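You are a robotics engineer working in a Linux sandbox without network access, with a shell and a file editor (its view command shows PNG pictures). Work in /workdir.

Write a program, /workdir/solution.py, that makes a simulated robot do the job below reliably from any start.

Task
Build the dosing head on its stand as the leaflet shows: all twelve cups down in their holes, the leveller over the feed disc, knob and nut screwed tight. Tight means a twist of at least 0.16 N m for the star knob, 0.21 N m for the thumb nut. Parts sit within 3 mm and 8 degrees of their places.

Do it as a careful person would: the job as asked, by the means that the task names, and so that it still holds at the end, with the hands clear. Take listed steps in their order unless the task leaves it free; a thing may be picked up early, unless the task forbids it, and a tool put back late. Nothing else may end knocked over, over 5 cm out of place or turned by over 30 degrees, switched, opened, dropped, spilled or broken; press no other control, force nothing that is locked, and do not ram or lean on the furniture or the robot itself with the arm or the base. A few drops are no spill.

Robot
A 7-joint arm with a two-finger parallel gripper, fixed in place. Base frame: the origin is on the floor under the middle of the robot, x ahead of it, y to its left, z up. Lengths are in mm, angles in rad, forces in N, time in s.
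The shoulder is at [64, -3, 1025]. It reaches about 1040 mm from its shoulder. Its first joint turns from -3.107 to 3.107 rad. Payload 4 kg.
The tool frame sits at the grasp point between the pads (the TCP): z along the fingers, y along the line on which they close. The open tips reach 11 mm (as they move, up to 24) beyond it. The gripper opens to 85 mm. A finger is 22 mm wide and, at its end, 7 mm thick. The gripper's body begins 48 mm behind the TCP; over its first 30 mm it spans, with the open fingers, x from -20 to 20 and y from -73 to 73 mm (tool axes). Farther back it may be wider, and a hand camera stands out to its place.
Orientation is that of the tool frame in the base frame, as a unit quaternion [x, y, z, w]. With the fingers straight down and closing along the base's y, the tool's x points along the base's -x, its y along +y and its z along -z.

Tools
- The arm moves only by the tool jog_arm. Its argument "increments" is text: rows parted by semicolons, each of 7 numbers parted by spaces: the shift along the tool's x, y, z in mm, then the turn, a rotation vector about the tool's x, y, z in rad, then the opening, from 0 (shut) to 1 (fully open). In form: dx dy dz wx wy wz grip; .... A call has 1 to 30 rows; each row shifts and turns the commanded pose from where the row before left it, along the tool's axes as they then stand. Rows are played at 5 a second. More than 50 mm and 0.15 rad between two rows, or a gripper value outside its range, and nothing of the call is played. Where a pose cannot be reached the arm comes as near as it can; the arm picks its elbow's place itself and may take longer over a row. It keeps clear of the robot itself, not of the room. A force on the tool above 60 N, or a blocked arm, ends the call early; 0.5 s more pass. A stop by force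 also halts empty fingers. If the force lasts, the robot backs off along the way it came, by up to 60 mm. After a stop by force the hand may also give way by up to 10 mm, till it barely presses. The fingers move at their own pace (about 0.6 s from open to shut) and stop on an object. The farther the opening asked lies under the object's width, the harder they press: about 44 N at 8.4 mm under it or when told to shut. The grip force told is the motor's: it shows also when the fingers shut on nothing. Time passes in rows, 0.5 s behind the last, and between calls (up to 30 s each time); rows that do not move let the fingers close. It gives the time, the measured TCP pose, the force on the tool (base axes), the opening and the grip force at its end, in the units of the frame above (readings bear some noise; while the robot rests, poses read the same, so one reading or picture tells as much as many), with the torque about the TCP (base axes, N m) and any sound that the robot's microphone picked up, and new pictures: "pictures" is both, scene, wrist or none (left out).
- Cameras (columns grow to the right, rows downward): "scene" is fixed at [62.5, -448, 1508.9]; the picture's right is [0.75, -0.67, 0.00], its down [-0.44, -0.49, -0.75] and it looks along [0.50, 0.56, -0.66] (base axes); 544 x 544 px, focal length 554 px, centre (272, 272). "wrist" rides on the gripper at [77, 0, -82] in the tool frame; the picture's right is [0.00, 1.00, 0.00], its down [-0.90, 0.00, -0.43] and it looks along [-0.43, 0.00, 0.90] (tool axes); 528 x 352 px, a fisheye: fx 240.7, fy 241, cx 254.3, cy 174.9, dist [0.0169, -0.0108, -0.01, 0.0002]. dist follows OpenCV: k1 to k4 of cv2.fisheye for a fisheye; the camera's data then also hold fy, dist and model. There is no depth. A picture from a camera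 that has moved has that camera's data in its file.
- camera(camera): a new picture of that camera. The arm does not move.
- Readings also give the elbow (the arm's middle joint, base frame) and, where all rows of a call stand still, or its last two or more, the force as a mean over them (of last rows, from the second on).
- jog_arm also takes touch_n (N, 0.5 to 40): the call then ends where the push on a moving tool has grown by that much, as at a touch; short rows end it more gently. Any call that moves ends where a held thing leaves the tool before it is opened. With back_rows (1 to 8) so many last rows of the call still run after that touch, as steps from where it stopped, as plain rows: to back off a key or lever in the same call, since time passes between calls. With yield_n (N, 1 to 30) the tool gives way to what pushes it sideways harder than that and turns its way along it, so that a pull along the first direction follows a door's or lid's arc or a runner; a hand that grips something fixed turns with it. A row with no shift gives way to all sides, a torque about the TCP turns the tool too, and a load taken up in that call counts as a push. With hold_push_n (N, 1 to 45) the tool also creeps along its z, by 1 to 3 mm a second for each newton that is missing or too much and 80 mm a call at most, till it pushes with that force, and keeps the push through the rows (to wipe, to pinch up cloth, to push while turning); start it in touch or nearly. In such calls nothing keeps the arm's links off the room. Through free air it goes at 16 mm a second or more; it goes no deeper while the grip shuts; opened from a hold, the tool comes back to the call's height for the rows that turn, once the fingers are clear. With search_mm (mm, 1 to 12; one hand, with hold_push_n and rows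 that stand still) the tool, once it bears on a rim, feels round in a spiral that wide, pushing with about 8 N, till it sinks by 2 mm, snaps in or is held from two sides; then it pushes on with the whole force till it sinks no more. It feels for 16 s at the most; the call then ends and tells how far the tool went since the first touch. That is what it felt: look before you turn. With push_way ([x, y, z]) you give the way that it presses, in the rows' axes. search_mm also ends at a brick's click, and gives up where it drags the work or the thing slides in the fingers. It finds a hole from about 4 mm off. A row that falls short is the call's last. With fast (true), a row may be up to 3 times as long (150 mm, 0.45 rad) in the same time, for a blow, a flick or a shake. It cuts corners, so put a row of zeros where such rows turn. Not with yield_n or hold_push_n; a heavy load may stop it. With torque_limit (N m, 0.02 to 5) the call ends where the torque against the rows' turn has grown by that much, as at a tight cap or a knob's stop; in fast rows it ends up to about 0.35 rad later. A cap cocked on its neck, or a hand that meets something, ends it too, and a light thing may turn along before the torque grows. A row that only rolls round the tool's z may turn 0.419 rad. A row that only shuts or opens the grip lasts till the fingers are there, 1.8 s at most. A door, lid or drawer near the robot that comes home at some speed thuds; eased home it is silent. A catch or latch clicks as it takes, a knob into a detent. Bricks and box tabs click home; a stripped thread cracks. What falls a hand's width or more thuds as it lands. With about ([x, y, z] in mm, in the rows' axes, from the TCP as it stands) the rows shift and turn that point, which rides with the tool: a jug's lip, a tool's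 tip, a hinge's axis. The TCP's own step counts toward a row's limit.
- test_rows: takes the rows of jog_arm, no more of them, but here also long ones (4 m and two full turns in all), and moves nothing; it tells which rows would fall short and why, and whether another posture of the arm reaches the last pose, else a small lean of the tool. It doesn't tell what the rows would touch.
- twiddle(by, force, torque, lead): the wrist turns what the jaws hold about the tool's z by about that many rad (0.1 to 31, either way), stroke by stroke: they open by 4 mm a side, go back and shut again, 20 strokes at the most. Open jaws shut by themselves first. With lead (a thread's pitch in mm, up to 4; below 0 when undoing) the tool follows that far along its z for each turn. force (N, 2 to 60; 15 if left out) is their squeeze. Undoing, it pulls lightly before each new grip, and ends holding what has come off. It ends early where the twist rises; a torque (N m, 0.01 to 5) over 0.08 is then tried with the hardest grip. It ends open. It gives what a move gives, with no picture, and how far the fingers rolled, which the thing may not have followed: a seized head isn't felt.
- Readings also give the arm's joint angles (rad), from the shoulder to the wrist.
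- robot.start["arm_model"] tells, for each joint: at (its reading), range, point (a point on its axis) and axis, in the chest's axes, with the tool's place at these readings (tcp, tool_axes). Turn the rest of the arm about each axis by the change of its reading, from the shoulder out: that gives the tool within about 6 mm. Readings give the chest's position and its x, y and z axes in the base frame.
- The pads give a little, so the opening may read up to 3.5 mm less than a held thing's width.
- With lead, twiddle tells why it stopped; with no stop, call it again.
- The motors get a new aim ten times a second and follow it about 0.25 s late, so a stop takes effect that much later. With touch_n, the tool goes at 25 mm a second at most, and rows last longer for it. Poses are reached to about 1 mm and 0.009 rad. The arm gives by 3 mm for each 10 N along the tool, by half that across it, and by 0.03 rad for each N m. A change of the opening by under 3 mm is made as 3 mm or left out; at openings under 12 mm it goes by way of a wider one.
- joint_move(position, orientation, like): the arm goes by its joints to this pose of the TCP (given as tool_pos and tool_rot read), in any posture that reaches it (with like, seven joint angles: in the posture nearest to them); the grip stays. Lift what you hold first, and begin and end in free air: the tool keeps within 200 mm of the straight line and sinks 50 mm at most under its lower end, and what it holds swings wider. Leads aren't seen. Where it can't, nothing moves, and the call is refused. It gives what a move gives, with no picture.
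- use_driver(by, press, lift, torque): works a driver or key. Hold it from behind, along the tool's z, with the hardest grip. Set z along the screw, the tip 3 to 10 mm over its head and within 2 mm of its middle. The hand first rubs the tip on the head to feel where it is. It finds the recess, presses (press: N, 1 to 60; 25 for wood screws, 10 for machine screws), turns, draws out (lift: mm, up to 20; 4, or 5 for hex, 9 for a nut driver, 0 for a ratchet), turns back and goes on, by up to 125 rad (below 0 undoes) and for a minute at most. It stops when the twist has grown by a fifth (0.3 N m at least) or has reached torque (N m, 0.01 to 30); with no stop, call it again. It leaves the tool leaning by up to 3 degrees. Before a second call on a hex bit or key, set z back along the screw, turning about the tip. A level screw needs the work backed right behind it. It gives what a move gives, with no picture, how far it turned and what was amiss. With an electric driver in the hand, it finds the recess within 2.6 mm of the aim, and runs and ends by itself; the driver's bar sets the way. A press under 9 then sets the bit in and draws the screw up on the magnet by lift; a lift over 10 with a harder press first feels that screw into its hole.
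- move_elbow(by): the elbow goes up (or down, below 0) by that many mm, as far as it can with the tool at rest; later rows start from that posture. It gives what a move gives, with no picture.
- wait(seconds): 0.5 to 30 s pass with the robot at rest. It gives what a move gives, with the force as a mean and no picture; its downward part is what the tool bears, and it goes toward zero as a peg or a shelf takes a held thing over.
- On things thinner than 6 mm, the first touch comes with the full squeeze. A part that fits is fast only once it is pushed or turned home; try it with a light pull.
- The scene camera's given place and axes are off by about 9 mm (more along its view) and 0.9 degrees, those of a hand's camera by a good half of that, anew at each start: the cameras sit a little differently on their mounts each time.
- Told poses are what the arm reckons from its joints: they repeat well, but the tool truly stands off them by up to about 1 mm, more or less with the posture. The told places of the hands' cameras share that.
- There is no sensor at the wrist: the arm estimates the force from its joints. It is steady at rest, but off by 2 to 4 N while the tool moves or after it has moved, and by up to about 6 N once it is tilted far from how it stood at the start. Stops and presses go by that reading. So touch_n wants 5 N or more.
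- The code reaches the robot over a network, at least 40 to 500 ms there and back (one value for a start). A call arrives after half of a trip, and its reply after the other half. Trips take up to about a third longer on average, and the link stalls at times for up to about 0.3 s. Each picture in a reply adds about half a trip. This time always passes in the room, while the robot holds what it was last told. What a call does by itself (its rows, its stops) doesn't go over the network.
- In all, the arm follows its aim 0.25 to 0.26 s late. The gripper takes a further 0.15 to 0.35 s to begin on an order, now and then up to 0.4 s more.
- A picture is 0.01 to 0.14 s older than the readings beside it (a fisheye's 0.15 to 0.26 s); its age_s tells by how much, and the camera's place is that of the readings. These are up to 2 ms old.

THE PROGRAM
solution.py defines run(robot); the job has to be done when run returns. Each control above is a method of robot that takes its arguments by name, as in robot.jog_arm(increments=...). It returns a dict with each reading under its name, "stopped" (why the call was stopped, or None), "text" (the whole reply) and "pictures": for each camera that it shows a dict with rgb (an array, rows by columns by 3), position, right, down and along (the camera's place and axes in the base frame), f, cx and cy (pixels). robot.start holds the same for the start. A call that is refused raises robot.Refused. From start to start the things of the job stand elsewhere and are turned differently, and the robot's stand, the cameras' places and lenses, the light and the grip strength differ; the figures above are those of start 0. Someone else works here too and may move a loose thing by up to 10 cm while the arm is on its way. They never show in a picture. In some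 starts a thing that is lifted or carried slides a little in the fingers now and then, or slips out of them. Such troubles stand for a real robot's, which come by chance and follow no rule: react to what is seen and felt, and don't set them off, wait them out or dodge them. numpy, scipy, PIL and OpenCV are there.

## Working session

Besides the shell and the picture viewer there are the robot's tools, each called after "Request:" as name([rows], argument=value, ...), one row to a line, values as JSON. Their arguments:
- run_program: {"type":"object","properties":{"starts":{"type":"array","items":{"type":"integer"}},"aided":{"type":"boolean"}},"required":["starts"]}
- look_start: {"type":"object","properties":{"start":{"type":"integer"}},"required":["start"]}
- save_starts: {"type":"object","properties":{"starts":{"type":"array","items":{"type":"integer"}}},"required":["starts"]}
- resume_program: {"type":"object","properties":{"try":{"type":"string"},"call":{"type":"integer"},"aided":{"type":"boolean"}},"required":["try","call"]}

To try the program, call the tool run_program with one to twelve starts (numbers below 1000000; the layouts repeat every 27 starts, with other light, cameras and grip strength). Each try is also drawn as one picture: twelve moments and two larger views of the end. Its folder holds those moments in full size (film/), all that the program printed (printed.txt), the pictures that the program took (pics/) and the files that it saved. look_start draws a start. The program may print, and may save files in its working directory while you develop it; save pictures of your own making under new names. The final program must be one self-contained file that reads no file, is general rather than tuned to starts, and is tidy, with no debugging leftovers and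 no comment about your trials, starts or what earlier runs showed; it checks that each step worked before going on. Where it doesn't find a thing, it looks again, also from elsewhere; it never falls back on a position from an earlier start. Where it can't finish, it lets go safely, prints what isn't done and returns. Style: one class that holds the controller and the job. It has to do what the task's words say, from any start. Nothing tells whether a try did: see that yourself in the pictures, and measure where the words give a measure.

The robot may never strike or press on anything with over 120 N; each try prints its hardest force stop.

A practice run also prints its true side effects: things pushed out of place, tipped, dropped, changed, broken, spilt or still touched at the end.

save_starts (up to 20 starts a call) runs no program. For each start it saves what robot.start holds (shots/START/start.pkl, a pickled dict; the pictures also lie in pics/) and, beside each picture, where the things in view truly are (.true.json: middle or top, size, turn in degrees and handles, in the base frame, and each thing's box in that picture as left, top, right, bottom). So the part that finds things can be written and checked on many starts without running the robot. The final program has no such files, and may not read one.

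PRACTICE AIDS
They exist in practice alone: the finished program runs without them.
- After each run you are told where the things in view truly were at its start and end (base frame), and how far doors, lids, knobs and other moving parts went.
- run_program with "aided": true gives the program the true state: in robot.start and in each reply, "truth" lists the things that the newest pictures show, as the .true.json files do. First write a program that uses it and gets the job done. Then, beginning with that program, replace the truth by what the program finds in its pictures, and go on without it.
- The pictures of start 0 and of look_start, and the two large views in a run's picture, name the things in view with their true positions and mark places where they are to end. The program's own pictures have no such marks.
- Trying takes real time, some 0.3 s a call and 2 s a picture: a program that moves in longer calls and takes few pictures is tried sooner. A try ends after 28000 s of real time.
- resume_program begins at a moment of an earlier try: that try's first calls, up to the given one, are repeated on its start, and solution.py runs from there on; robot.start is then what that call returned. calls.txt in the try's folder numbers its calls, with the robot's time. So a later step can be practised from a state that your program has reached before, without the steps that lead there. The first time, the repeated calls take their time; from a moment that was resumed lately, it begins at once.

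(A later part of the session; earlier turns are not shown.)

Request:
run_program(starts=[31007,42113,53219,64328,75431,186542,297653,408764,519875,630986,742097,853108])

```text
start 31007: the program ran to its end; ended at 1216 s after 525 calls; force stops 0; side effects: none; picture: runs/047_start31007/film.png
truly, at the start (base frame, mm): thrust bush middle [532.0, 381.0, 748.0], turned -57.0 degrees; cup disc middle [700.0, 482.0, 753.0], turned -123.0 degrees; wide cup middle [474.0, 371.0, 754.0], turned -10.0 degrees; wide cup middle [592.0, 633.0, 754.0], turned 135.0 degrees; wide cup middle [490.0, 475.0, 754.0], turned 63.0 degrees; wide cup middle [565.0, 309.0, 754.0], turned 92.0 degrees; wide cup middle [486.0, 544.0, 754.0], turned -165.0 degrees; wide cup middle [714.0, 279.0, 754.0], turned 178.0 degrees; dose spacer middle [436.0, 18.0, 746.0], turned -34.0 degrees; feed disc middle [635.0, -70.0, 752.0], turned -4.0 degrees; narrow cup middle [494.0, 245.0, 763.0], turned 20.0 degrees; narrow cup middle [472.0, -237.0, 763.0], turned -110.0 degrees; narrow cup middle [475.0, -48.0, 763.0], turned -80.0 degrees; narrow cup middle [479.0, -169.0, 763.0], turned 157.0 degrees; narrow cup middle [552.0, 180.0, 763.0], turned -13.0 degrees; narrow cup middle [625.0, -363.0, 763.0], turned -127.0 degrees
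truly, at the end (base frame, mm): cup disc middle [665.0, 160.0, 787.0], turned 150.0 degrees; wide cup middle [613.0, 159.0, 773.0], turned 51.0 degrees; wide cup middle [639.0, 115.0, 773.0], turned 104.0 degrees; wide cup middle [691.0, 205.0, 773.0], turned 123.0 degrees; wide cup middle [639.0, 205.0, 773.0], turned -166.0 degrees; feed disc middle [665.0, 160.0, 824.0], turned 30.0 degrees; narrow cup middle [690.0, 115.0, 799.0], turned -69.0 degrees; narrow cup middle [639.0, 205.0, 799.0], turned -96.0 degrees; narrow cup middle [717.0, 159.0, 799.0], turned -84.0 degrees; narrow cup middle [691.0, 205.0, 799.0], turned -158.0 degrees; narrow cup middle [613.0, 160.0, 799.0], turned -153.0 degrees; narrow cup middle [639.0, 115.0, 799.0], turned -48.0 degrees; post sleeve middle [665.0, 63.0, 811.0], turned -75.0 degrees; leaf leveller middle [665.0, 90.0, 835.0], turned -90.0 degrees; star knob middle [665.0, 160.0, 848.0], turned 61.0 degrees; thumb nut middle [665.0, 63.0, 854.0], turned 168.0 degrees
The dosing head is built.

start 42113: the program ran to its end; ended at 1206 s after 554 calls; force stops 0; side effects: none; picture: runs/047_start42113/film.png
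truly, at the start (base frame, mm): thrust bush middle [531.0, 15.0, 748.0], turned 162.0 degrees; cup disc middle [791.0, 358.0, 753.0], turned -91.0 degrees; wide cup middle [510.0, 246.0, 754.0], turned -7.0 degrees; wide cup middle [645.0, 565.0, 754.0], turned -69.0 degrees; wide cup middle [551.0, 460.0, 754.0], turned -168.0 degrees; wide cup middle [681.0, 493.0, 754.0], turned -108.0 degrees; wide cup middle [531.0, 381.0, 754.0], turned -93.0 degrees; wide cup middle [419.0, 471.0, 754.0], turned -118.0 degrees; dose spacer middle [449.0, 380.0, 746.0], turned -67.0 degrees; feed disc middle [620.0, -122.0, 752.0], turned -89.0 degrees; narrow cup middle [556.0, 135.0, 763.0], turned 140.0 degrees; narrow cup middle [463.0, 2.0, 763.0], turned -107.0 degrees; narrow cup middle [475.0, -372.0, 763.0], turned 44.0 degrees; narrow cup middle [482.0, -249.0, 763.0], turned 41.0 degrees; narrow cup middle [499.0, -97.0, 763.0], turned -112.0 degrees; narrow cup middle [638.0, -319.0, 763.0], turned -177.0 degrees
truly, at the end (base frame, mm): cup disc middle [665.0, 110.0, 787.0], turned -150.0 degrees; wide cup middle [639.0, 155.0, 773.0], turned -134.0 degrees; wide cup middle [612.0, 110.0, 773.0], turned -170.0 degrees; wide cup middle [639.0, 65.0, 773.0], turned -117.0 degrees; feed disc middle [665.0, 110.0, 824.0], turned -90.0 degrees; narrow cup middle [692.0, 155.0, 799.0], turned 9.0 degrees; narrow cup middle [716.0, 110.0, 799.0], turned -124.0 degrees; narrow cup middle [639.0, 65.0, 799.0], turned 96.0 degrees; narrow cup middle [691.0, 65.0, 799.0], turned 54.0 degrees; narrow cup middle [639.0, 155.0, 799.0], turned -126.0 degrees; narrow cup middle [613.0, 110.0, 799.0], turned -112.0 degrees; post sleeve middle [665.0, 13.0, 811.0], turned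 -128.0 degrees; leaf leveller middle [664.0, 40.0, 835.0], turned -89.0 degrees; star knob middle [665.0, 110.0, 848.0], turned 121.0 degrees; thumb nut middle [665.0, 13.0, 854.0], turned 66.0 degrees
Setback: the cup disc slipped out of the fingers.
The dosing head is built.

start 53219: the program ran to its end; ended at 1274 s after 551 calls; force stops 0; side effects: none; picture: runs/047_start53219/film.png
truly, at the start (base frame, mm): thrust bush middle [532.0, 419.0, 748.0], turned 146.0 degrees; cup disc middle [720.0, 415.0, 753.0], turned 88.0 degrees; wide cup middle [557.0, 169.0, 754.0], turned -27.0 degrees; wide cup middle [597.0, 352.0, 754.0], turned 116.0 degrees; wide cup middle [458.0, 502.0, 754.0], turned -150.0 degrees; wide cup middle [568.0, 498.0, 754.0], turned -170.0 degrees; wide cup middle [524.0, 574.0, 754.0], turned 41.0 degrees; wide cup middle [433.0, 604.0, 754.0], turned -87.0 degrees; dose spacer middle [519.0, 252.0, 746.0], turned 40.0 degrees; feed disc middle [704.0, 3.0, 752.0], turned -9.0 degrees; narrow cup middle [493.0, -84.0, 763.0], turned 177.0 degrees; narrow cup middle [504.0, -167.0, 763.0], turned -124.0 degrees; narrow cup middle [432.0, -82.0, 763.0], turned -120.0 degrees; narrow cup middle [594.0, -167.0, 763.0], turned 141.0 degrees; narrow cup middle [553.0, -105.0, 763.0], turned -120.0 degrees; narrow cup middle [493.0, 113.0, 763.0], turned 153.0 degrees
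truly, at the end (base frame, mm): cup disc middle [665.0, 210.0, 787.0], turned 90.0 degrees; wide cup middle [639.0, 165.0, 773.0], turned -143.0 degrees; wide cup middle [613.0, 210.0, 773.0], turned 10.0 degrees; wide cup middle [691.0, 165.0, 773.0], turned -74.0 degrees; feed disc middle [665.0, 210.0, 824.0], turned 30.0 degrees; narrow cup middle [691.0, 255.0, 799.0], turned 158.0 degrees; narrow cup middle [692.0, 165.0, 799.0], turned -128.0 degrees; narrow cup middle [718.0, 210.0, 799.0], turned -161.0 degrees; narrow cup middle [613.0, 210.0, 799.0], turned 151.0 degrees; narrow cup middle [640.0, 165.0, 799.0], turned -81.0 degrees; narrow cup middle [638.0, 254.0, 799.0], turned 116.0 degrees; post sleeve middle [665.0, 113.0, 811.0], turned 80.0 degrees; leaf leveller middle [665.0, 140.0, 835.0], turned -90.0 degrees; star knob middle [665.0, 210.0, 848.0], turned -130.0 degrees; thumb nut middle [665.0, 113.0, 854.0], turned 77.0 degrees
Setback: the thrust bush slipped out of the fingers.
The dosing head is built.

start 64328: the program ran to its end; ended at 1323 s after 602 calls; force stops 0; side effects: none; picture: runs/047_start64328/film.png
truly, at the start (base frame, mm): thrust bush middle [679.0, 249.0, 748.0], turned -46.0 degrees; cup disc middle [694.0, 475.0, 753.0], turned -71.0 degrees; wide cup middle [457.0, 103.0, 754.0], turned -43.0 degrees; wide cup middle [553.0, 193.0, 754.0], turned -72.0 degrees; wide cup middle [472.0, 561.0, 754.0], turned -130.0 degrees; wide cup middle [572.0, 311.0, 754.0], turned -138.0 degrees; wide cup middle [494.0, 430.0, 754.0], turned -56.0 degrees; wide cup middle [484.0, 206.0, 754.0], turned 158.0 degrees; dose spacer middle [445.0, 280.0, 746.0], turned 162.0 degrees; feed disc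 middle [707.0, -155.0, 752.0], turned -10.0 degrees; narrow cup middle [430.0, -214.0, 763.0], turned -95.0 degrees; narrow cup middle [559.0, 75.0, 763.0], turned -153.0 degrees; narrow cup middle [506.0, -384.0, 763.0], turned -81.0 degrees; narrow cup middle [457.0, -43.0, 763.0], turned 73.0 degrees; narrow cup middle [539.0, -232.0, 763.0], turned -23.0 degrees; narrow cup middle [445.0, -297.0, 763.0], turned -180.0 degrees
truly, at the end (base frame, mm): cup disc middle [665.0, 110.0, 787.0], turned -30.0 degrees; wide cup middle [639.0, 65.0, 773.0], turned 15.0 degrees; wide cup middle [613.0, 110.0, 773.0], turned -25.0 degrees; feed disc middle [665.0, 110.0, 824.0], turned 151.0 degrees; narrow cup middle [640.0, 65.0, 799.0], turned -46.0 degrees; narrow cup middle [717.0, 111.0, 799.0], turned 158.0 degrees; narrow cup middle [690.0, 155.0, 799.0], turned -17.0 degrees; narrow cup middle [692.0, 65.0, 799.0], turned 105.0 degrees; narrow cup middle [613.0, 109.0, 799.0], turned 20.0 degrees; narrow cup middle [637.0, 154.0, 799.0], turned -167.0 degrees; post sleeve middle [665.0, 12.0, 811.0], turned 3.0 degrees; leaf leveller middle [665.0, 40.0, 835.0], turned -91.0 degrees; star knob middle [665.0, 110.0, 848.0], turned 0.0 degrees; thumb nut middle [665.0, 13.0, 854.0], turned -112.0 degrees
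Setback: the thrust bush slipped out of the fingers.
Setback: the star knob slipped out of the fingers.
The dosing head is built.

start 75431: the program ran to its end; ended at 1331 s after 574 calls; force stops 0; side effects: none; picture: runs/047_start75431/film.png
truly, at the start (base frame, mm): thrust bush middle [531.0, 15.0, 748.0], turned 162.0 degrees; cup disc middle [791.0, 358.0, 753.0], turned -91.0 degrees; wide cup middle [510.0, 246.0, 754.0], turned -7.0 degrees; wide cup middle [645.0, 565.0, 754.0], turned -69.0 degrees; wide cup middle [551.0, 460.0, 754.0], turned -168.0 degrees; wide cup middle [681.0, 493.0, 754.0], turned -108.0 degrees; wide cup middle [531.0, 381.0, 754.0], turned -93.0 degrees; wide cup middle [419.0, 471.0, 754.0], turned -118.0 degrees; dose spacer middle [449.0, 380.0, 746.0], turned -67.0 degrees; feed disc middle [620.0, -122.0, 752.0], turned -89.0 degrees; narrow cup middle [556.0, 135.0, 763.0], turned 140.0 degrees; narrow cup middle [463.0, 2.0, 763.0], turned -107.0 degrees; narrow cup middle [475.0, -372.0, 763.0], turned 44.0 degrees; narrow cup middle [482.0, -249.0, 763.0], turned 41.0 degrees; narrow cup middle [499.0, -97.0, 763.0], turned -112.0 degrees; narrow cup middle [638.0, -319.0, 763.0], turned -177.0 degrees
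truly, at the end (base frame, mm): cup disc middle [665.0, 110.0, 787.0], turned -30.0 degrees; wide cup middle [639.0, 156.0, 773.0], turned -121.0 degrees; wide cup middle [613.0, 111.0, 773.0], turned -160.0 degrees; wide cup middle [639.0, 64.0, 773.0], turned 16.0 degrees; feed disc middle [665.0, 110.0, 824.0], turned -90.0 degrees; narrow cup middle [691.0, 155.0, 799.0], turned 9.0 degrees; narrow cup middle [717.0, 109.0, 799.0], turned -41.0 degrees; narrow cup middle [639.0, 64.0, 799.0], turned 101.0 degrees; narrow cup middle [639.0, 156.0, 799.0], turned 61.0 degrees; narrow cup middle [691.0, 64.0, 799.0], turned -77.0 degrees; narrow cup middle [613.0, 110.0, 799.0], turned -130.0 degrees; post sleeve middle [665.0, 12.0, 811.0], turned 73.0 degrees; leaf leveller middle [665.0, 40.0, 835.0], turned -90.0 degrees; star knob middle [665.0, 110.0, 848.0], turned 120.0 degrees; thumb nut middle [665.0, 13.0, 854.0], turned 64.0 degrees
Setback: the wide cup slipped out of the fingers.
The dosing head is built.

start 186542: the program ran to its end; ended at 1494 s after 653 calls; force stops 0; side effects: none; picture: runs/047_start186542/film.png
truly, at the start (base frame, mm): thrust bush middle [398.0, 242.0, 748.0], turned -109.0 degrees; cup disc middle [571.0, 505.0, 753.0], turned -21.0 degrees; wide cup middle [639.0, 653.0, 754.0], turned 71.0 degrees; wide cup middle [403.0, 540.0, 754.0], turned -86.0 degrees; wide cup middle [487.0, 650.0, 754.0], turned 175.0 degrees; wide cup middle [472.0, 227.0, 754.0], turned 110.0 degrees; wide cup middle [382.0, 475.0, 754.0], turned 47.0 degrees; wide cup middle [400.0, 366.0, 754.0], turned -60.0 degrees; dose spacer middle [512.0, 19.0, 746.0], turned -178.0 degrees; feed disc middle [666.0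, -9.0, 752.0], turned -90.0 degrees; narrow cup middle [413.0, 137.0, 763.0], turned 156.0 degrees; narrow cup middle [456.0, 13.0, 763.0], turned 0.0 degrees; narrow cup middle [397.0, -198.0, 763.0], turned 80.0 degrees; narrow cup middle [428.0, -139.0, 763.0], turned 32.0 degrees; narrow cup middle [615.0, -212.0, 763.0], turned 34.0 degrees; narrow cup middle [392.0, -49.0, 763.0], turned 161.0 degrees
truly, at the end (base frame, mm): cup disc middle [615.0, 260.0, 787.0], turned -31.0 degrees; wide cup middle [589.0, 305.0, 773.0], turned -20.0 degrees; wide cup middle [563.0, 260.0, 773.0], turned 95.0 degrees; wide cup middle [589.0, 215.0, 773.0], turned 45.0 degrees; wide cup middle [642.0, 304.0, 773.0], turned 62.0 degrees; feed disc middle [615.0, 260.0, 824.0], turned -90.0 degrees; narrow cup middle [640.0, 214.0, 799.0], turned 116.0 degrees; narrow cup middle [562.0, 260.0, 799.0], turned -27.0 degrees; narrow cup middle [667.0, 260.0, 799.0], turned 96.0 degrees; narrow cup middle [641.0, 305.0, 799.0], turned 44.0 degrees; narrow cup middle [588.0, 215.0, 799.0], turned 160.0 degrees; narrow cup middle [589.0, 306.0, 799.0], turned -76.0 degrees; post sleeve middle [615.0, 163.0, 811.0], turned 31.0 degrees; leaf leveller middle [615.0, 190.0, 835.0], turned -91.0 degrees; star knob middle [615.0, 260.0, 848.0], turned -119.0 degrees; thumb nut middle [615.0, 163.0, 854.0], turned 140.0 degrees
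Setback: the wide cup slipped out of the fingers.
Setback: the feed disc slipped out of the fingers.
Setback: the narrow cup slipped out of the fingers.
The dosing head is built.

start 297653: the program ran to its end; ended at 1163 s after 510 calls; force stops 0; side effects: none; picture: runs/047_start297653/film.png
truly, at the start (base frame, mm): thrust bush middle [387.0, 231.0, 748.0], turned 121.0 degrees; cup disc middle [584.0, 408.0, 753.0], turned -70.0 degrees; wide cup middle [439.0, 675.0, 754.0], turned 83.0 degrees; wide cup middle [446.0, 476.0, 754.0], turned -41.0 degrees; wide cup middle [564.0, 562.0, 754.0], turned -17.0 degrees; wide cup middle [397.0, 403.0, 754.0], turned 25.0 degrees; wide cup middle [465.0, 582.0, 754.0], turned -175.0 degrees; wide cup middle [440.0, 309.0, 754.0], turned -154.0 degrees; dose spacer middle [375.0, 97.0, 746.0], turned -126.0 degrees; feed disc middle [649.0, -23.0, 752.0], turned -105.0 degrees; narrow cup middle [360.0, -189.0, 763.0], turned 55.0 degrees; narrow cup middle [464.0, 52.0, 763.0], turned 65.0 degrees; narrow cup middle [446.0, -168.0, 763.0], turned -81.0 degrees; narrow cup middle [504.0, 154.0, 763.0], turned 150.0 degrees; narrow cup middle [498.0, -95.0, 763.0], turned -9.0 degrees; narrow cup middle [414.0, -12.0, 763.0], turned 127.0 degrees
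truly, at the end (base frame, mm): cup disc middle [615.0, 210.0, 787.0], turned -90.0 degrees; wide cup middle [562.0, 210.0, 773.0], turned 24.0 degrees; wide cup middle [590.0, 165.0, 773.0], turned -44.0 degrees; feed disc middle [615.0, 210.0, 824.0], turned -90.0 degrees; narrow cup middle [590.0, 255.0, 799.0], turned 59.0 degrees; narrow cup middle [641.0, 254.0, 799.0], turned 79.0 degrees; narrow cup middle [563.0, 209.0, 799.0], turned -35.0 degrees; narrow cup middle [589.0, 165.0, 799.0], turned 119.0 degrees; narrow cup middle [666.0, 210.0, 799.0], turned 10.0 degrees; narrow cup middle [641.0, 165.0, 799.0], turned 83.0 degrees; post sleeve middle [615.0, 113.0, 811.0], turned -43.0 degrees; leaf leveller middle [615.0, 140.0, 835.0], turned -90.0 degrees; star knob middle [615.0, 210.0, 848.0], turned 120.0 degrees; thumb nut middle [615.0, 113.0, 854.0], turned 93.0 degrees
The dosing head is built.

start 408764: the program ran to its end; ended at 1209 s after 515 calls; force stops 0; side effects: none; picture: runs/047_start408764/film.png
truly, at the start (base frame, mm): thrust bush middle [532.0, 381.0, 748.0], turned -57.0 degrees; cup disc middle [700.0, 482.0, 753.0], turned -123.0 degrees; wide cup middle [474.0, 371.0, 754.0], turned -10.0 degrees; wide cup middle [592.0, 634.0, 754.0], turned 135.0 degrees; wide cup middle [490.0, 475.0, 754.0], turned 63.0 degrees; wide cup middle [564.0, 309.0, 754.0], turned 92.0 degrees; wide cup middle [486.0, 544.0, 754.0], turned -165.0 degrees; wide cup middle [714.0, 279.0, 754.0], turned 178.0 degrees; dose spacer middle [436.0, 19.0, 746.0], turned -34.0 degrees; feed disc middle [635.0, -70.0, 752.0], turned -4.0 degrees; narrow cup middle [494.0, 245.0, 763.0], turned 20.0 degrees; narrow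 cup middle [472.0, -237.0, 763.0], turned -110.0 degrees; narrow cup middle [475.0, -48.0, 763.0], turned -80.0 degrees; narrow cup middle [479.0, -169.0, 763.0], turned 157.0 degrees; narrow cup middle [552.0, 181.0, 763.0], turned -13.0 degrees; narrow cup middle [625.0, -363.0, 763.0], turned -127.0 degrees
truly, at the end (base frame, mm): cup disc middle [665.0, 160.0, 787.0], turned 150.0 degrees; wide cup middle [613.0, 161.0, 773.0], turned 65.0 degrees; wide cup middle [639.0, 115.0, 773.0], turned 68.0 degrees; wide cup middle [639.0, 205.0, 773.0], turned 62.0 degrees; feed disc middle [665.0, 160.0, 824.0], turned 29.0 degrees; narrow cup middle [640.0, 206.0, 799.0], turned -36.0 degrees; narrow cup middle [691.0, 115.0, 799.0], turned -97.0 degrees; narrow cup middle [717.0, 160.0, 799.0], turned -50.0 degrees; narrow cup middle [692.0, 205.0, 799.0], turned -159.0 degrees; narrow cup middle [613.0, 161.0, 799.0], turned -150.0 degrees; narrow cup middle [639.0, 115.0, 799.0], turned -51.0 degrees; post sleeve middle [665.0, 63.0, 811.0], turned -77.0 degrees; leaf leveller middle [665.0, 90.0, 835.0], turned -90.0 degrees; star knob middle [665.0, 160.0, 848.0], turned 60.0 degrees; thumb nut middle [665.0, 63.0, 854.0], turned 129.0 degrees
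The dosing head is built.

start 519875: the program ran to its end; ended at 1180 s after 536 calls; force stops 0; side effects: none; picture: runs/047_start519875/film.png
truly, at the start (base frame, mm): thrust bush middle [479.0, 108.0, 748.0], turned 18.0 degrees; cup disc middle [667.0, 342.0, 753.0], turned -105.0 degrees; wide cup middle [678.0, 566.0, 754.0], turned 38.0 degrees; wide cup middle [521.0, 258.0, 754.0], turned -146.0 degrees; wide cup middle [537.0, 484.0, 754.0], turned 155.0 degrees; wide cup middle [509.0, 398.0, 754.0], turned -158.0 degrees; wide cup middle [439.0, 571.0, 754.0], turned 108.0 degrees; wide cup middle [762.0, 479.0, 754.0], turned 172.0 degrees; dose spacer middle [766.0, 92.0, 746.0], turned -178.0 degrees; feed disc middle [684.0, -54.0, 752.0], turned 78.0 degrees; narrow cup middle [509.0, -195.0, 763.0], turned 25.0 degrees; narrow cup middle [566.0, -272.0, 763.0], turned 89.0 degrees; narrow cup middle [626.0, -214.0, 763.0], turned 126.0 degrees; narrow cup middle [748.0, -234.0, 763.0], turned 153.0 degrees; narrow cup middle [448.0, 42.0, 763.0], turned 169.0 degrees; narrow cup middle [440.0, -69.0, 763.0], turned -129.0 degrees
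truly, at the end (base frame, mm): cup disc middle [665.0, 160.0, 787.0], turned -150.0 degrees; wide cup middle [613.0, 160.0, 773.0], turned -31.0 degrees; wide cup middle [640.0, 114.0, 773.0], turned 126.0 degrees; wide cup middle [691.0, 205.0, 773.0], turned 45.0 degrees; wide cup middle [639.0, 205.0, 773.0], turned 129.0 degrees; feed disc middle [665.0, 160.0, 824.0], turned 91.0 degrees; narrow cup middle [691.0, 115.0, 799.0], turned 32.0 degrees; narrow cup middle [640.0, 114.0, 799.0], turned 141.0 degrees; narrow cup middle [613.0, 159.0, 799.0], turned 121.0 degrees; narrow cup middle [717.0, 160.0, 799.0], turned 170.0 degrees; narrow cup middle [639.0, 205.0, 799.0], turned 144.0 degrees; narrow cup middle [691.0, 205.0, 799.0], turned -73.0 degrees; post sleeve middle [665.0, 63.0, 811.0], turned 10.0 degrees; leaf leveller middle [665.0, 90.0, 835.0], turned -90.0 degrees; star knob middle [665.0, 160.0, 848.0], turned 121.0 degrees; thumb nut middle [665.0, 63.0, 854.0], turned -25.0 degrees
Setback: the cup disc slipped out of the fingers.
The dosing head is built.

start 630986: the program ran to its end; ended at 1626 s after 638 calls; force stops 0; side effects: none; picture: runs/047_start630986/film.png
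truly, at the start (base frame, mm): thrust bush middle [459.0, 180.0, 748.0], turned -161.0 degrees; cup disc middle [625.0, 529.0, 753.0], turned -15.0 degrees; wide cup middle [448.0, 400.0, 754.0], turned 92.0 degrees; wide cup middle [393.0, 608.0, 754.0], turned 153.0 degrees; wide cup middle [524.0, 662.0, 754.0], turned 137.0 degrees; wide cup middle [495.0, 302.0, 754.0], turned -53.0 degrees; wide cup middle [437.0, 478.0, 754.0], turned -110.0 degrees; wide cup middle [479.0, 746.0, 754.0], turned 28.0 degrees; dose spacer middle [649.0, 391.0, 746.0], turned -138.0 degrees; feed disc middle [644.0, 28.0, 752.0], turned -108.0 degrees; narrow cup middle [379.0, 378.0, 763.0], turned -53.0 degrees; narrow cup middle [476.0, -247.0, 763.0], turned 173.0 degrees; narrow cup middle [839.0, -66.0, 763.0], turned 0.0 degrees; narrow cup middle [468.0, -11.0, 763.0], turned 167.0 degrees; narrow cup middle [494.0, 103.0, 763.0], turned -89.0 degrees; narrow cup middle [505.0, 49.0, 763.0], turned -15.0 degrees
truly, at the end (base frame, mm): cup disc middle [615.0, 260.0, 787.0], turned -30.0 degrees; wide cup middle [589.0, 215.0, 773.0], turned 93.0 degrees; wide cup middle [562.0, 260.0, 773.0], turned 68.0 degrees; wide cup middle [641.0, 215.0, 773.0], turned 19.0 degrees; feed disc middle [615.0, 260.0, 824.0], turned -90.0 degrees; narrow cup middle [563.0, 259.0, 799.0], turned -67.0 degrees; narrow cup middle [589.0, 215.0, 799.0], turned -138.0 degrees; narrow cup middle [641.0, 305.0, 799.0], turned 41.0 degrees; narrow cup middle [641.0, 216.0, 799.0], turned 113.0 degrees; narrow cup middle [588.0, 305.0, 799.0], turned -24.0 degrees; narrow cup middle [667.0, 260.0, 799.0], turned 41.0 degrees; post sleeve middle [615.0, 163.0, 811.0], turned -64.0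 degrees; leaf leveller middle [615.0, 190.0, 835.0], turned -90.0 degrees; star knob middle [615.0, 260.0, 848.0], turned 1.0 degrees; thumb nut middle [615.0, 163.0, 854.0], turned 173.0 degrees
Setback: the wide cup slipped out of the fingers.
Setback: the wide cup slipped out of the fingers.
The dosing head is built.

start 742097: the program ran to its end; ended at 1363 s after 577 calls; force stops 0; side effects: none; picture: runs/047_start742097/film.png
truly, at the start (base frame, mm): thrust bush middle [532.0, 419.0, 748.0], turned 146.0 degrees; cup disc middle [720.0, 415.0, 753.0], turned 88.0 degrees; wide cup middle [557.0, 169.0, 754.0], turned -27.0 degrees; wide cup middle [597.0, 352.0, 754.0], turned 116.0 degrees; wide cup middle [458.0, 502.0, 754.0], turned -150.0 degrees; wide cup middle [568.0, 498.0, 754.0], turned -170.0 degrees; wide cup middle [524.0, 574.0, 754.0], turned 41.0 degrees; wide cup middle [433.0, 604.0, 754.0], turned -87.0 degrees; dose spacer middle [519.0, 252.0, 746.0], turned 40.0 degrees; feed disc middle [704.0, 3.0, 752.0], turned -9.0 degrees; narrow cup middle [493.0, -84.0, 763.0], turned 177.0 degrees; narrow cup middle [504.0, -167.0, 763.0], turned -124.0 degrees; narrow cup middle [432.0, -82.0, 763.0], turned -120.0 degrees; narrow cup middle [594.0, -167.0, 763.0], turned 141.0 degrees; narrow cup middle [553.0, -105.0, 763.0], turned -120.0 degrees; narrow cup middle [493.0, 113.0, 763.0], turned 153.0 degrees
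truly, at the end (base frame, mm): cup disc middle [665.0, 210.0, 787.0], turned 90.0 degrees; wide cup middle [639.0, 165.0, 773.0], turned -158.0 degrees; wide cup middle [613.0, 210.0, 773.0], turned 4.0 degrees; feed disc middle [665.0, 210.0, 824.0], turned 29.0 degrees; narrow cup middle [691.0, 255.0, 799.0], turned -106.0 degrees; narrow cup middle [690.0, 165.0, 799.0], turned -127.0 degrees; narrow cup middle [717.0, 210.0, 799.0], turned -45.0 degrees; narrow cup middle [638.0, 165.0, 799.0], turned 122.0 degrees; narrow cup middle [613.0, 210.0, 799.0], turned -66.0 degrees; narrow cup middle [639.0, 255.0, 799.0], turned 103.0 degrees; post sleeve middle [665.0, 113.0, 811.0], turned 78.0 degrees; leaf leveller middle [665.0, 140.0, 835.0], turned -90.0 degrees; star knob middle [665.0, 210.0, 848.0], turned 61.0 degrees; thumb nut middle [665.0, 113.0, 854.0], turned 79.0 degrees
Setback: the thrust bush slipped out of the fingers.
Setback: the star knob has shifted in the fingers.
The dosing head is built.

start 853108: the program ran to its end; ended at 1185 s after 513 calls; force stops 0; side effects: none; picture: runs/047_start853108/film.png
truly, at the start (base frame, mm): thrust bush middle [542.0, 231.0, 748.0], turned -180.0 degrees; cup disc middle [752.0, 405.0, 753.0], turned -107.0 degrees; wide cup middle [462.0, 49.0, 754.0], turned -148.0 degrees; wide cup middle [645.0, 266.0, 754.0], turned -93.0 degrees; wide cup middle [474.0, 236.0, 754.0], turned 45.0 degrees; wide cup middle [736.0, 267.0, 754.0], turned 155.0 degrees; wide cup middle [424.0, 156.0, 754.0], turned 177.0 degrees; wide cup middle [491.0, 141.0, 754.0], turned 174.0 degrees; dose spacer middle [414.0, 317.0, 746.0], turned -74.0 degrees; feed disc middle [698.0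, -273.0, 752.0], turned -93.0 degrees; narrow cup middle [562.0, -231.0, 763.0], turned -28.0 degrees; narrow cup middle [567.0, -117.0, 763.0], turned 161.0 degrees; narrow cup middle [442.0, -207.0, 763.0], turned -159.0 degrees; narrow cup middle [468.0, -11.0, 763.0], turned 180.0 degrees; narrow cup middle [385.0, -190.0, 763.0], turned 161.0 degrees; narrow cup middle [474.0, -314.0, 763.0], turned -133.0 degrees
truly, at the end (base frame, mm): cup disc middle [615.0, 110.0, 787.0], turned 150.0 degrees; wide cup middle [642.0, 155.0, 773.0], turned 164.0 degrees; wide cup middle [563.0, 110.0, 773.0], turned -64.0 degrees; wide cup middle [589.0, 155.0, 773.0], turned 119.0 degrees; wide cup middle [590.0, 65.0, 773.0], turned -97.0 degrees; feed disc middle [615.0, 110.0, 824.0], turned -30.0 degrees; narrow cup middle [668.0, 110.0, 799.0], turned 29.0 degrees; narrow cup middle [590.0, 65.0, 799.0], turned -123.0 degrees; narrow cup middle [642.0, 156.0, 799.0], turned -112.0 degrees; narrow cup middle [589.0, 155.0, 799.0], turned 174.0 degrees; narrow cup middle [642.0, 65.0, 799.0], turned 171.0 degrees; narrow cup middle [563.0, 110.0, 799.0], turned -84.0 degrees; post sleeve middle [615.0, 13.0, 811.0], turned -111.0 degrees; leaf leveller middle [615.0, 40.0, 835.0], turned -91.0 degrees; star knob middle [615.0, 110.0, 848.0], turned 180.0 degrees; thumb nut middle [615.0, 13.0, 854.0], turned 125.0 degrees
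The dosing head is built.
```

```bash
cd /workdir && cmp solution.py v/solution_047_final.py && echo same && wc -l solution.py && python -c "import ast;ast.parse(open('solution.py').read());print('ok')" && ls runs | tail -14 && for d in runs/047_*; do echo "== $d"; tail -n 12 $d/printed.txt; done
```

```text
same
1861 solution.py
ok
046_start69
046_start74
047_start186542
047_start297653
047_start31007
047_start408764
047_start42113
047_start519875
047_start53219
047_start630986
047_start64328
047_start742097
047_start75431
047_start853108
== runs/047_start186542
Setback: the wide cup slipped out of the fingers.
Setback: the feed disc slipped out of the fingers.
Setback: the narrow cup slipped out of the fingers.
The dosing head is built.
== runs/047_start297653
The dosing head is built.
== runs/047_start31007
The dosing head is built.
== runs/047_start408764
The dosing head is built.
== runs/047_start42113
Setback: the cup disc slipped out of the fingers.
The dosing head is built.
== runs/047_start519875
Setback: the cup disc slipped out of the fingers.
The dosing head is built.
== runs/047_start53219
Setback: the thrust bush slipped out of the fingers.
The dosing head is built.
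== runs/047_start630986
Setback: the wide cup slipped out of the fingers.
Setback: the wide cup slipped out of the fingers.
The dosing head is built.
== runs/047_start64328
Setback: the thrust bush slipped out of the fingers.
Setback: the star knob slipped out of the fingers.
The dosing head is built.
== runs/047_start742097
Setback: the thrust bush slipped out of the fingers.
Setback: the star knob has shifted in the fingers.
The dosing head is built.
== runs/047_start75431
Setback: the wide cup slipped out of the fingers.
The dosing head is built.
== runs/047_start853108
The dosing head is built.
```

View /workdir/runs/047_start186542/film.png

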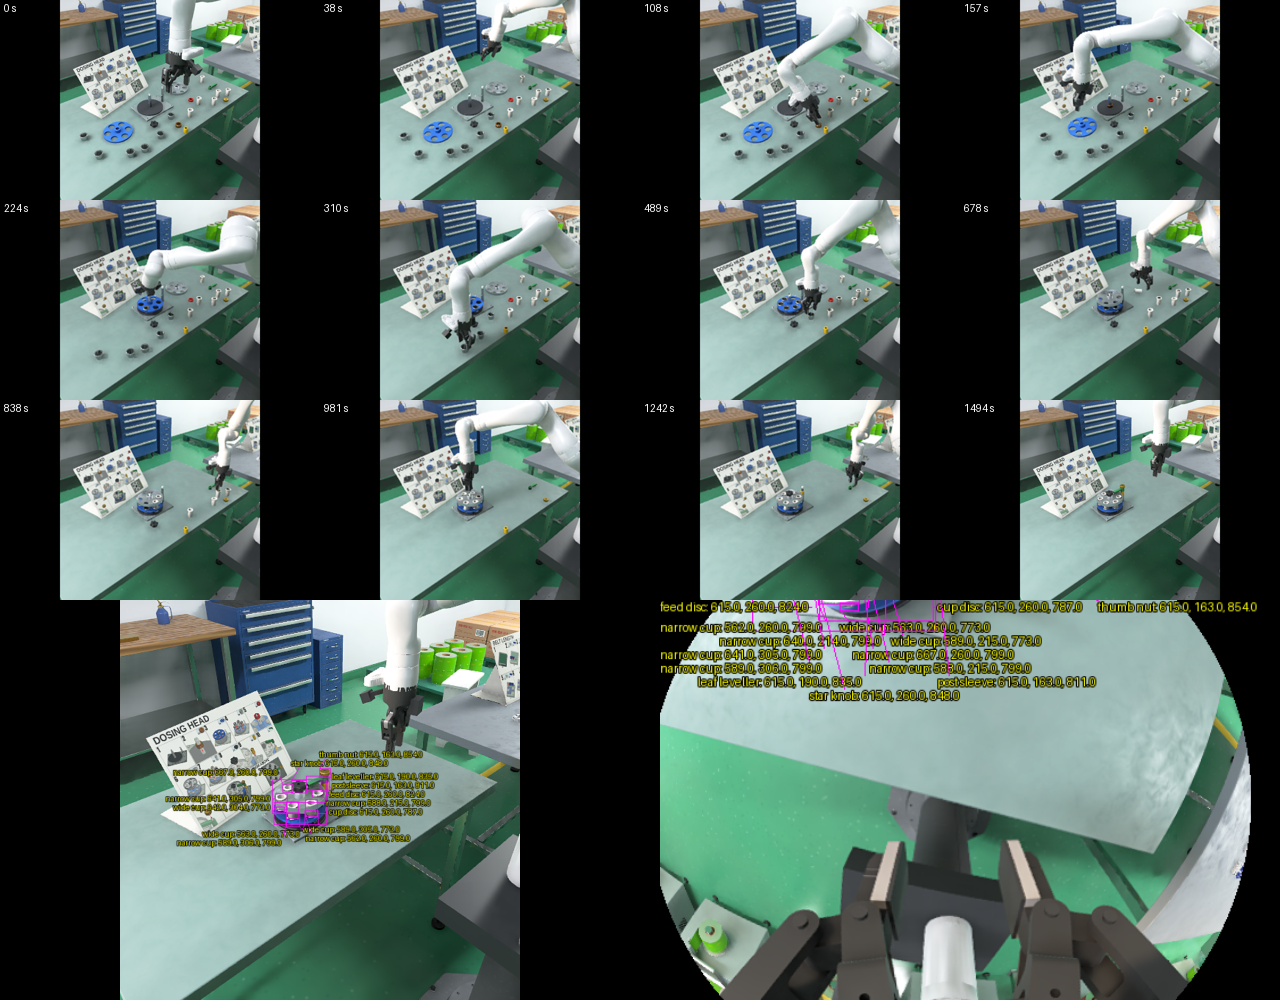

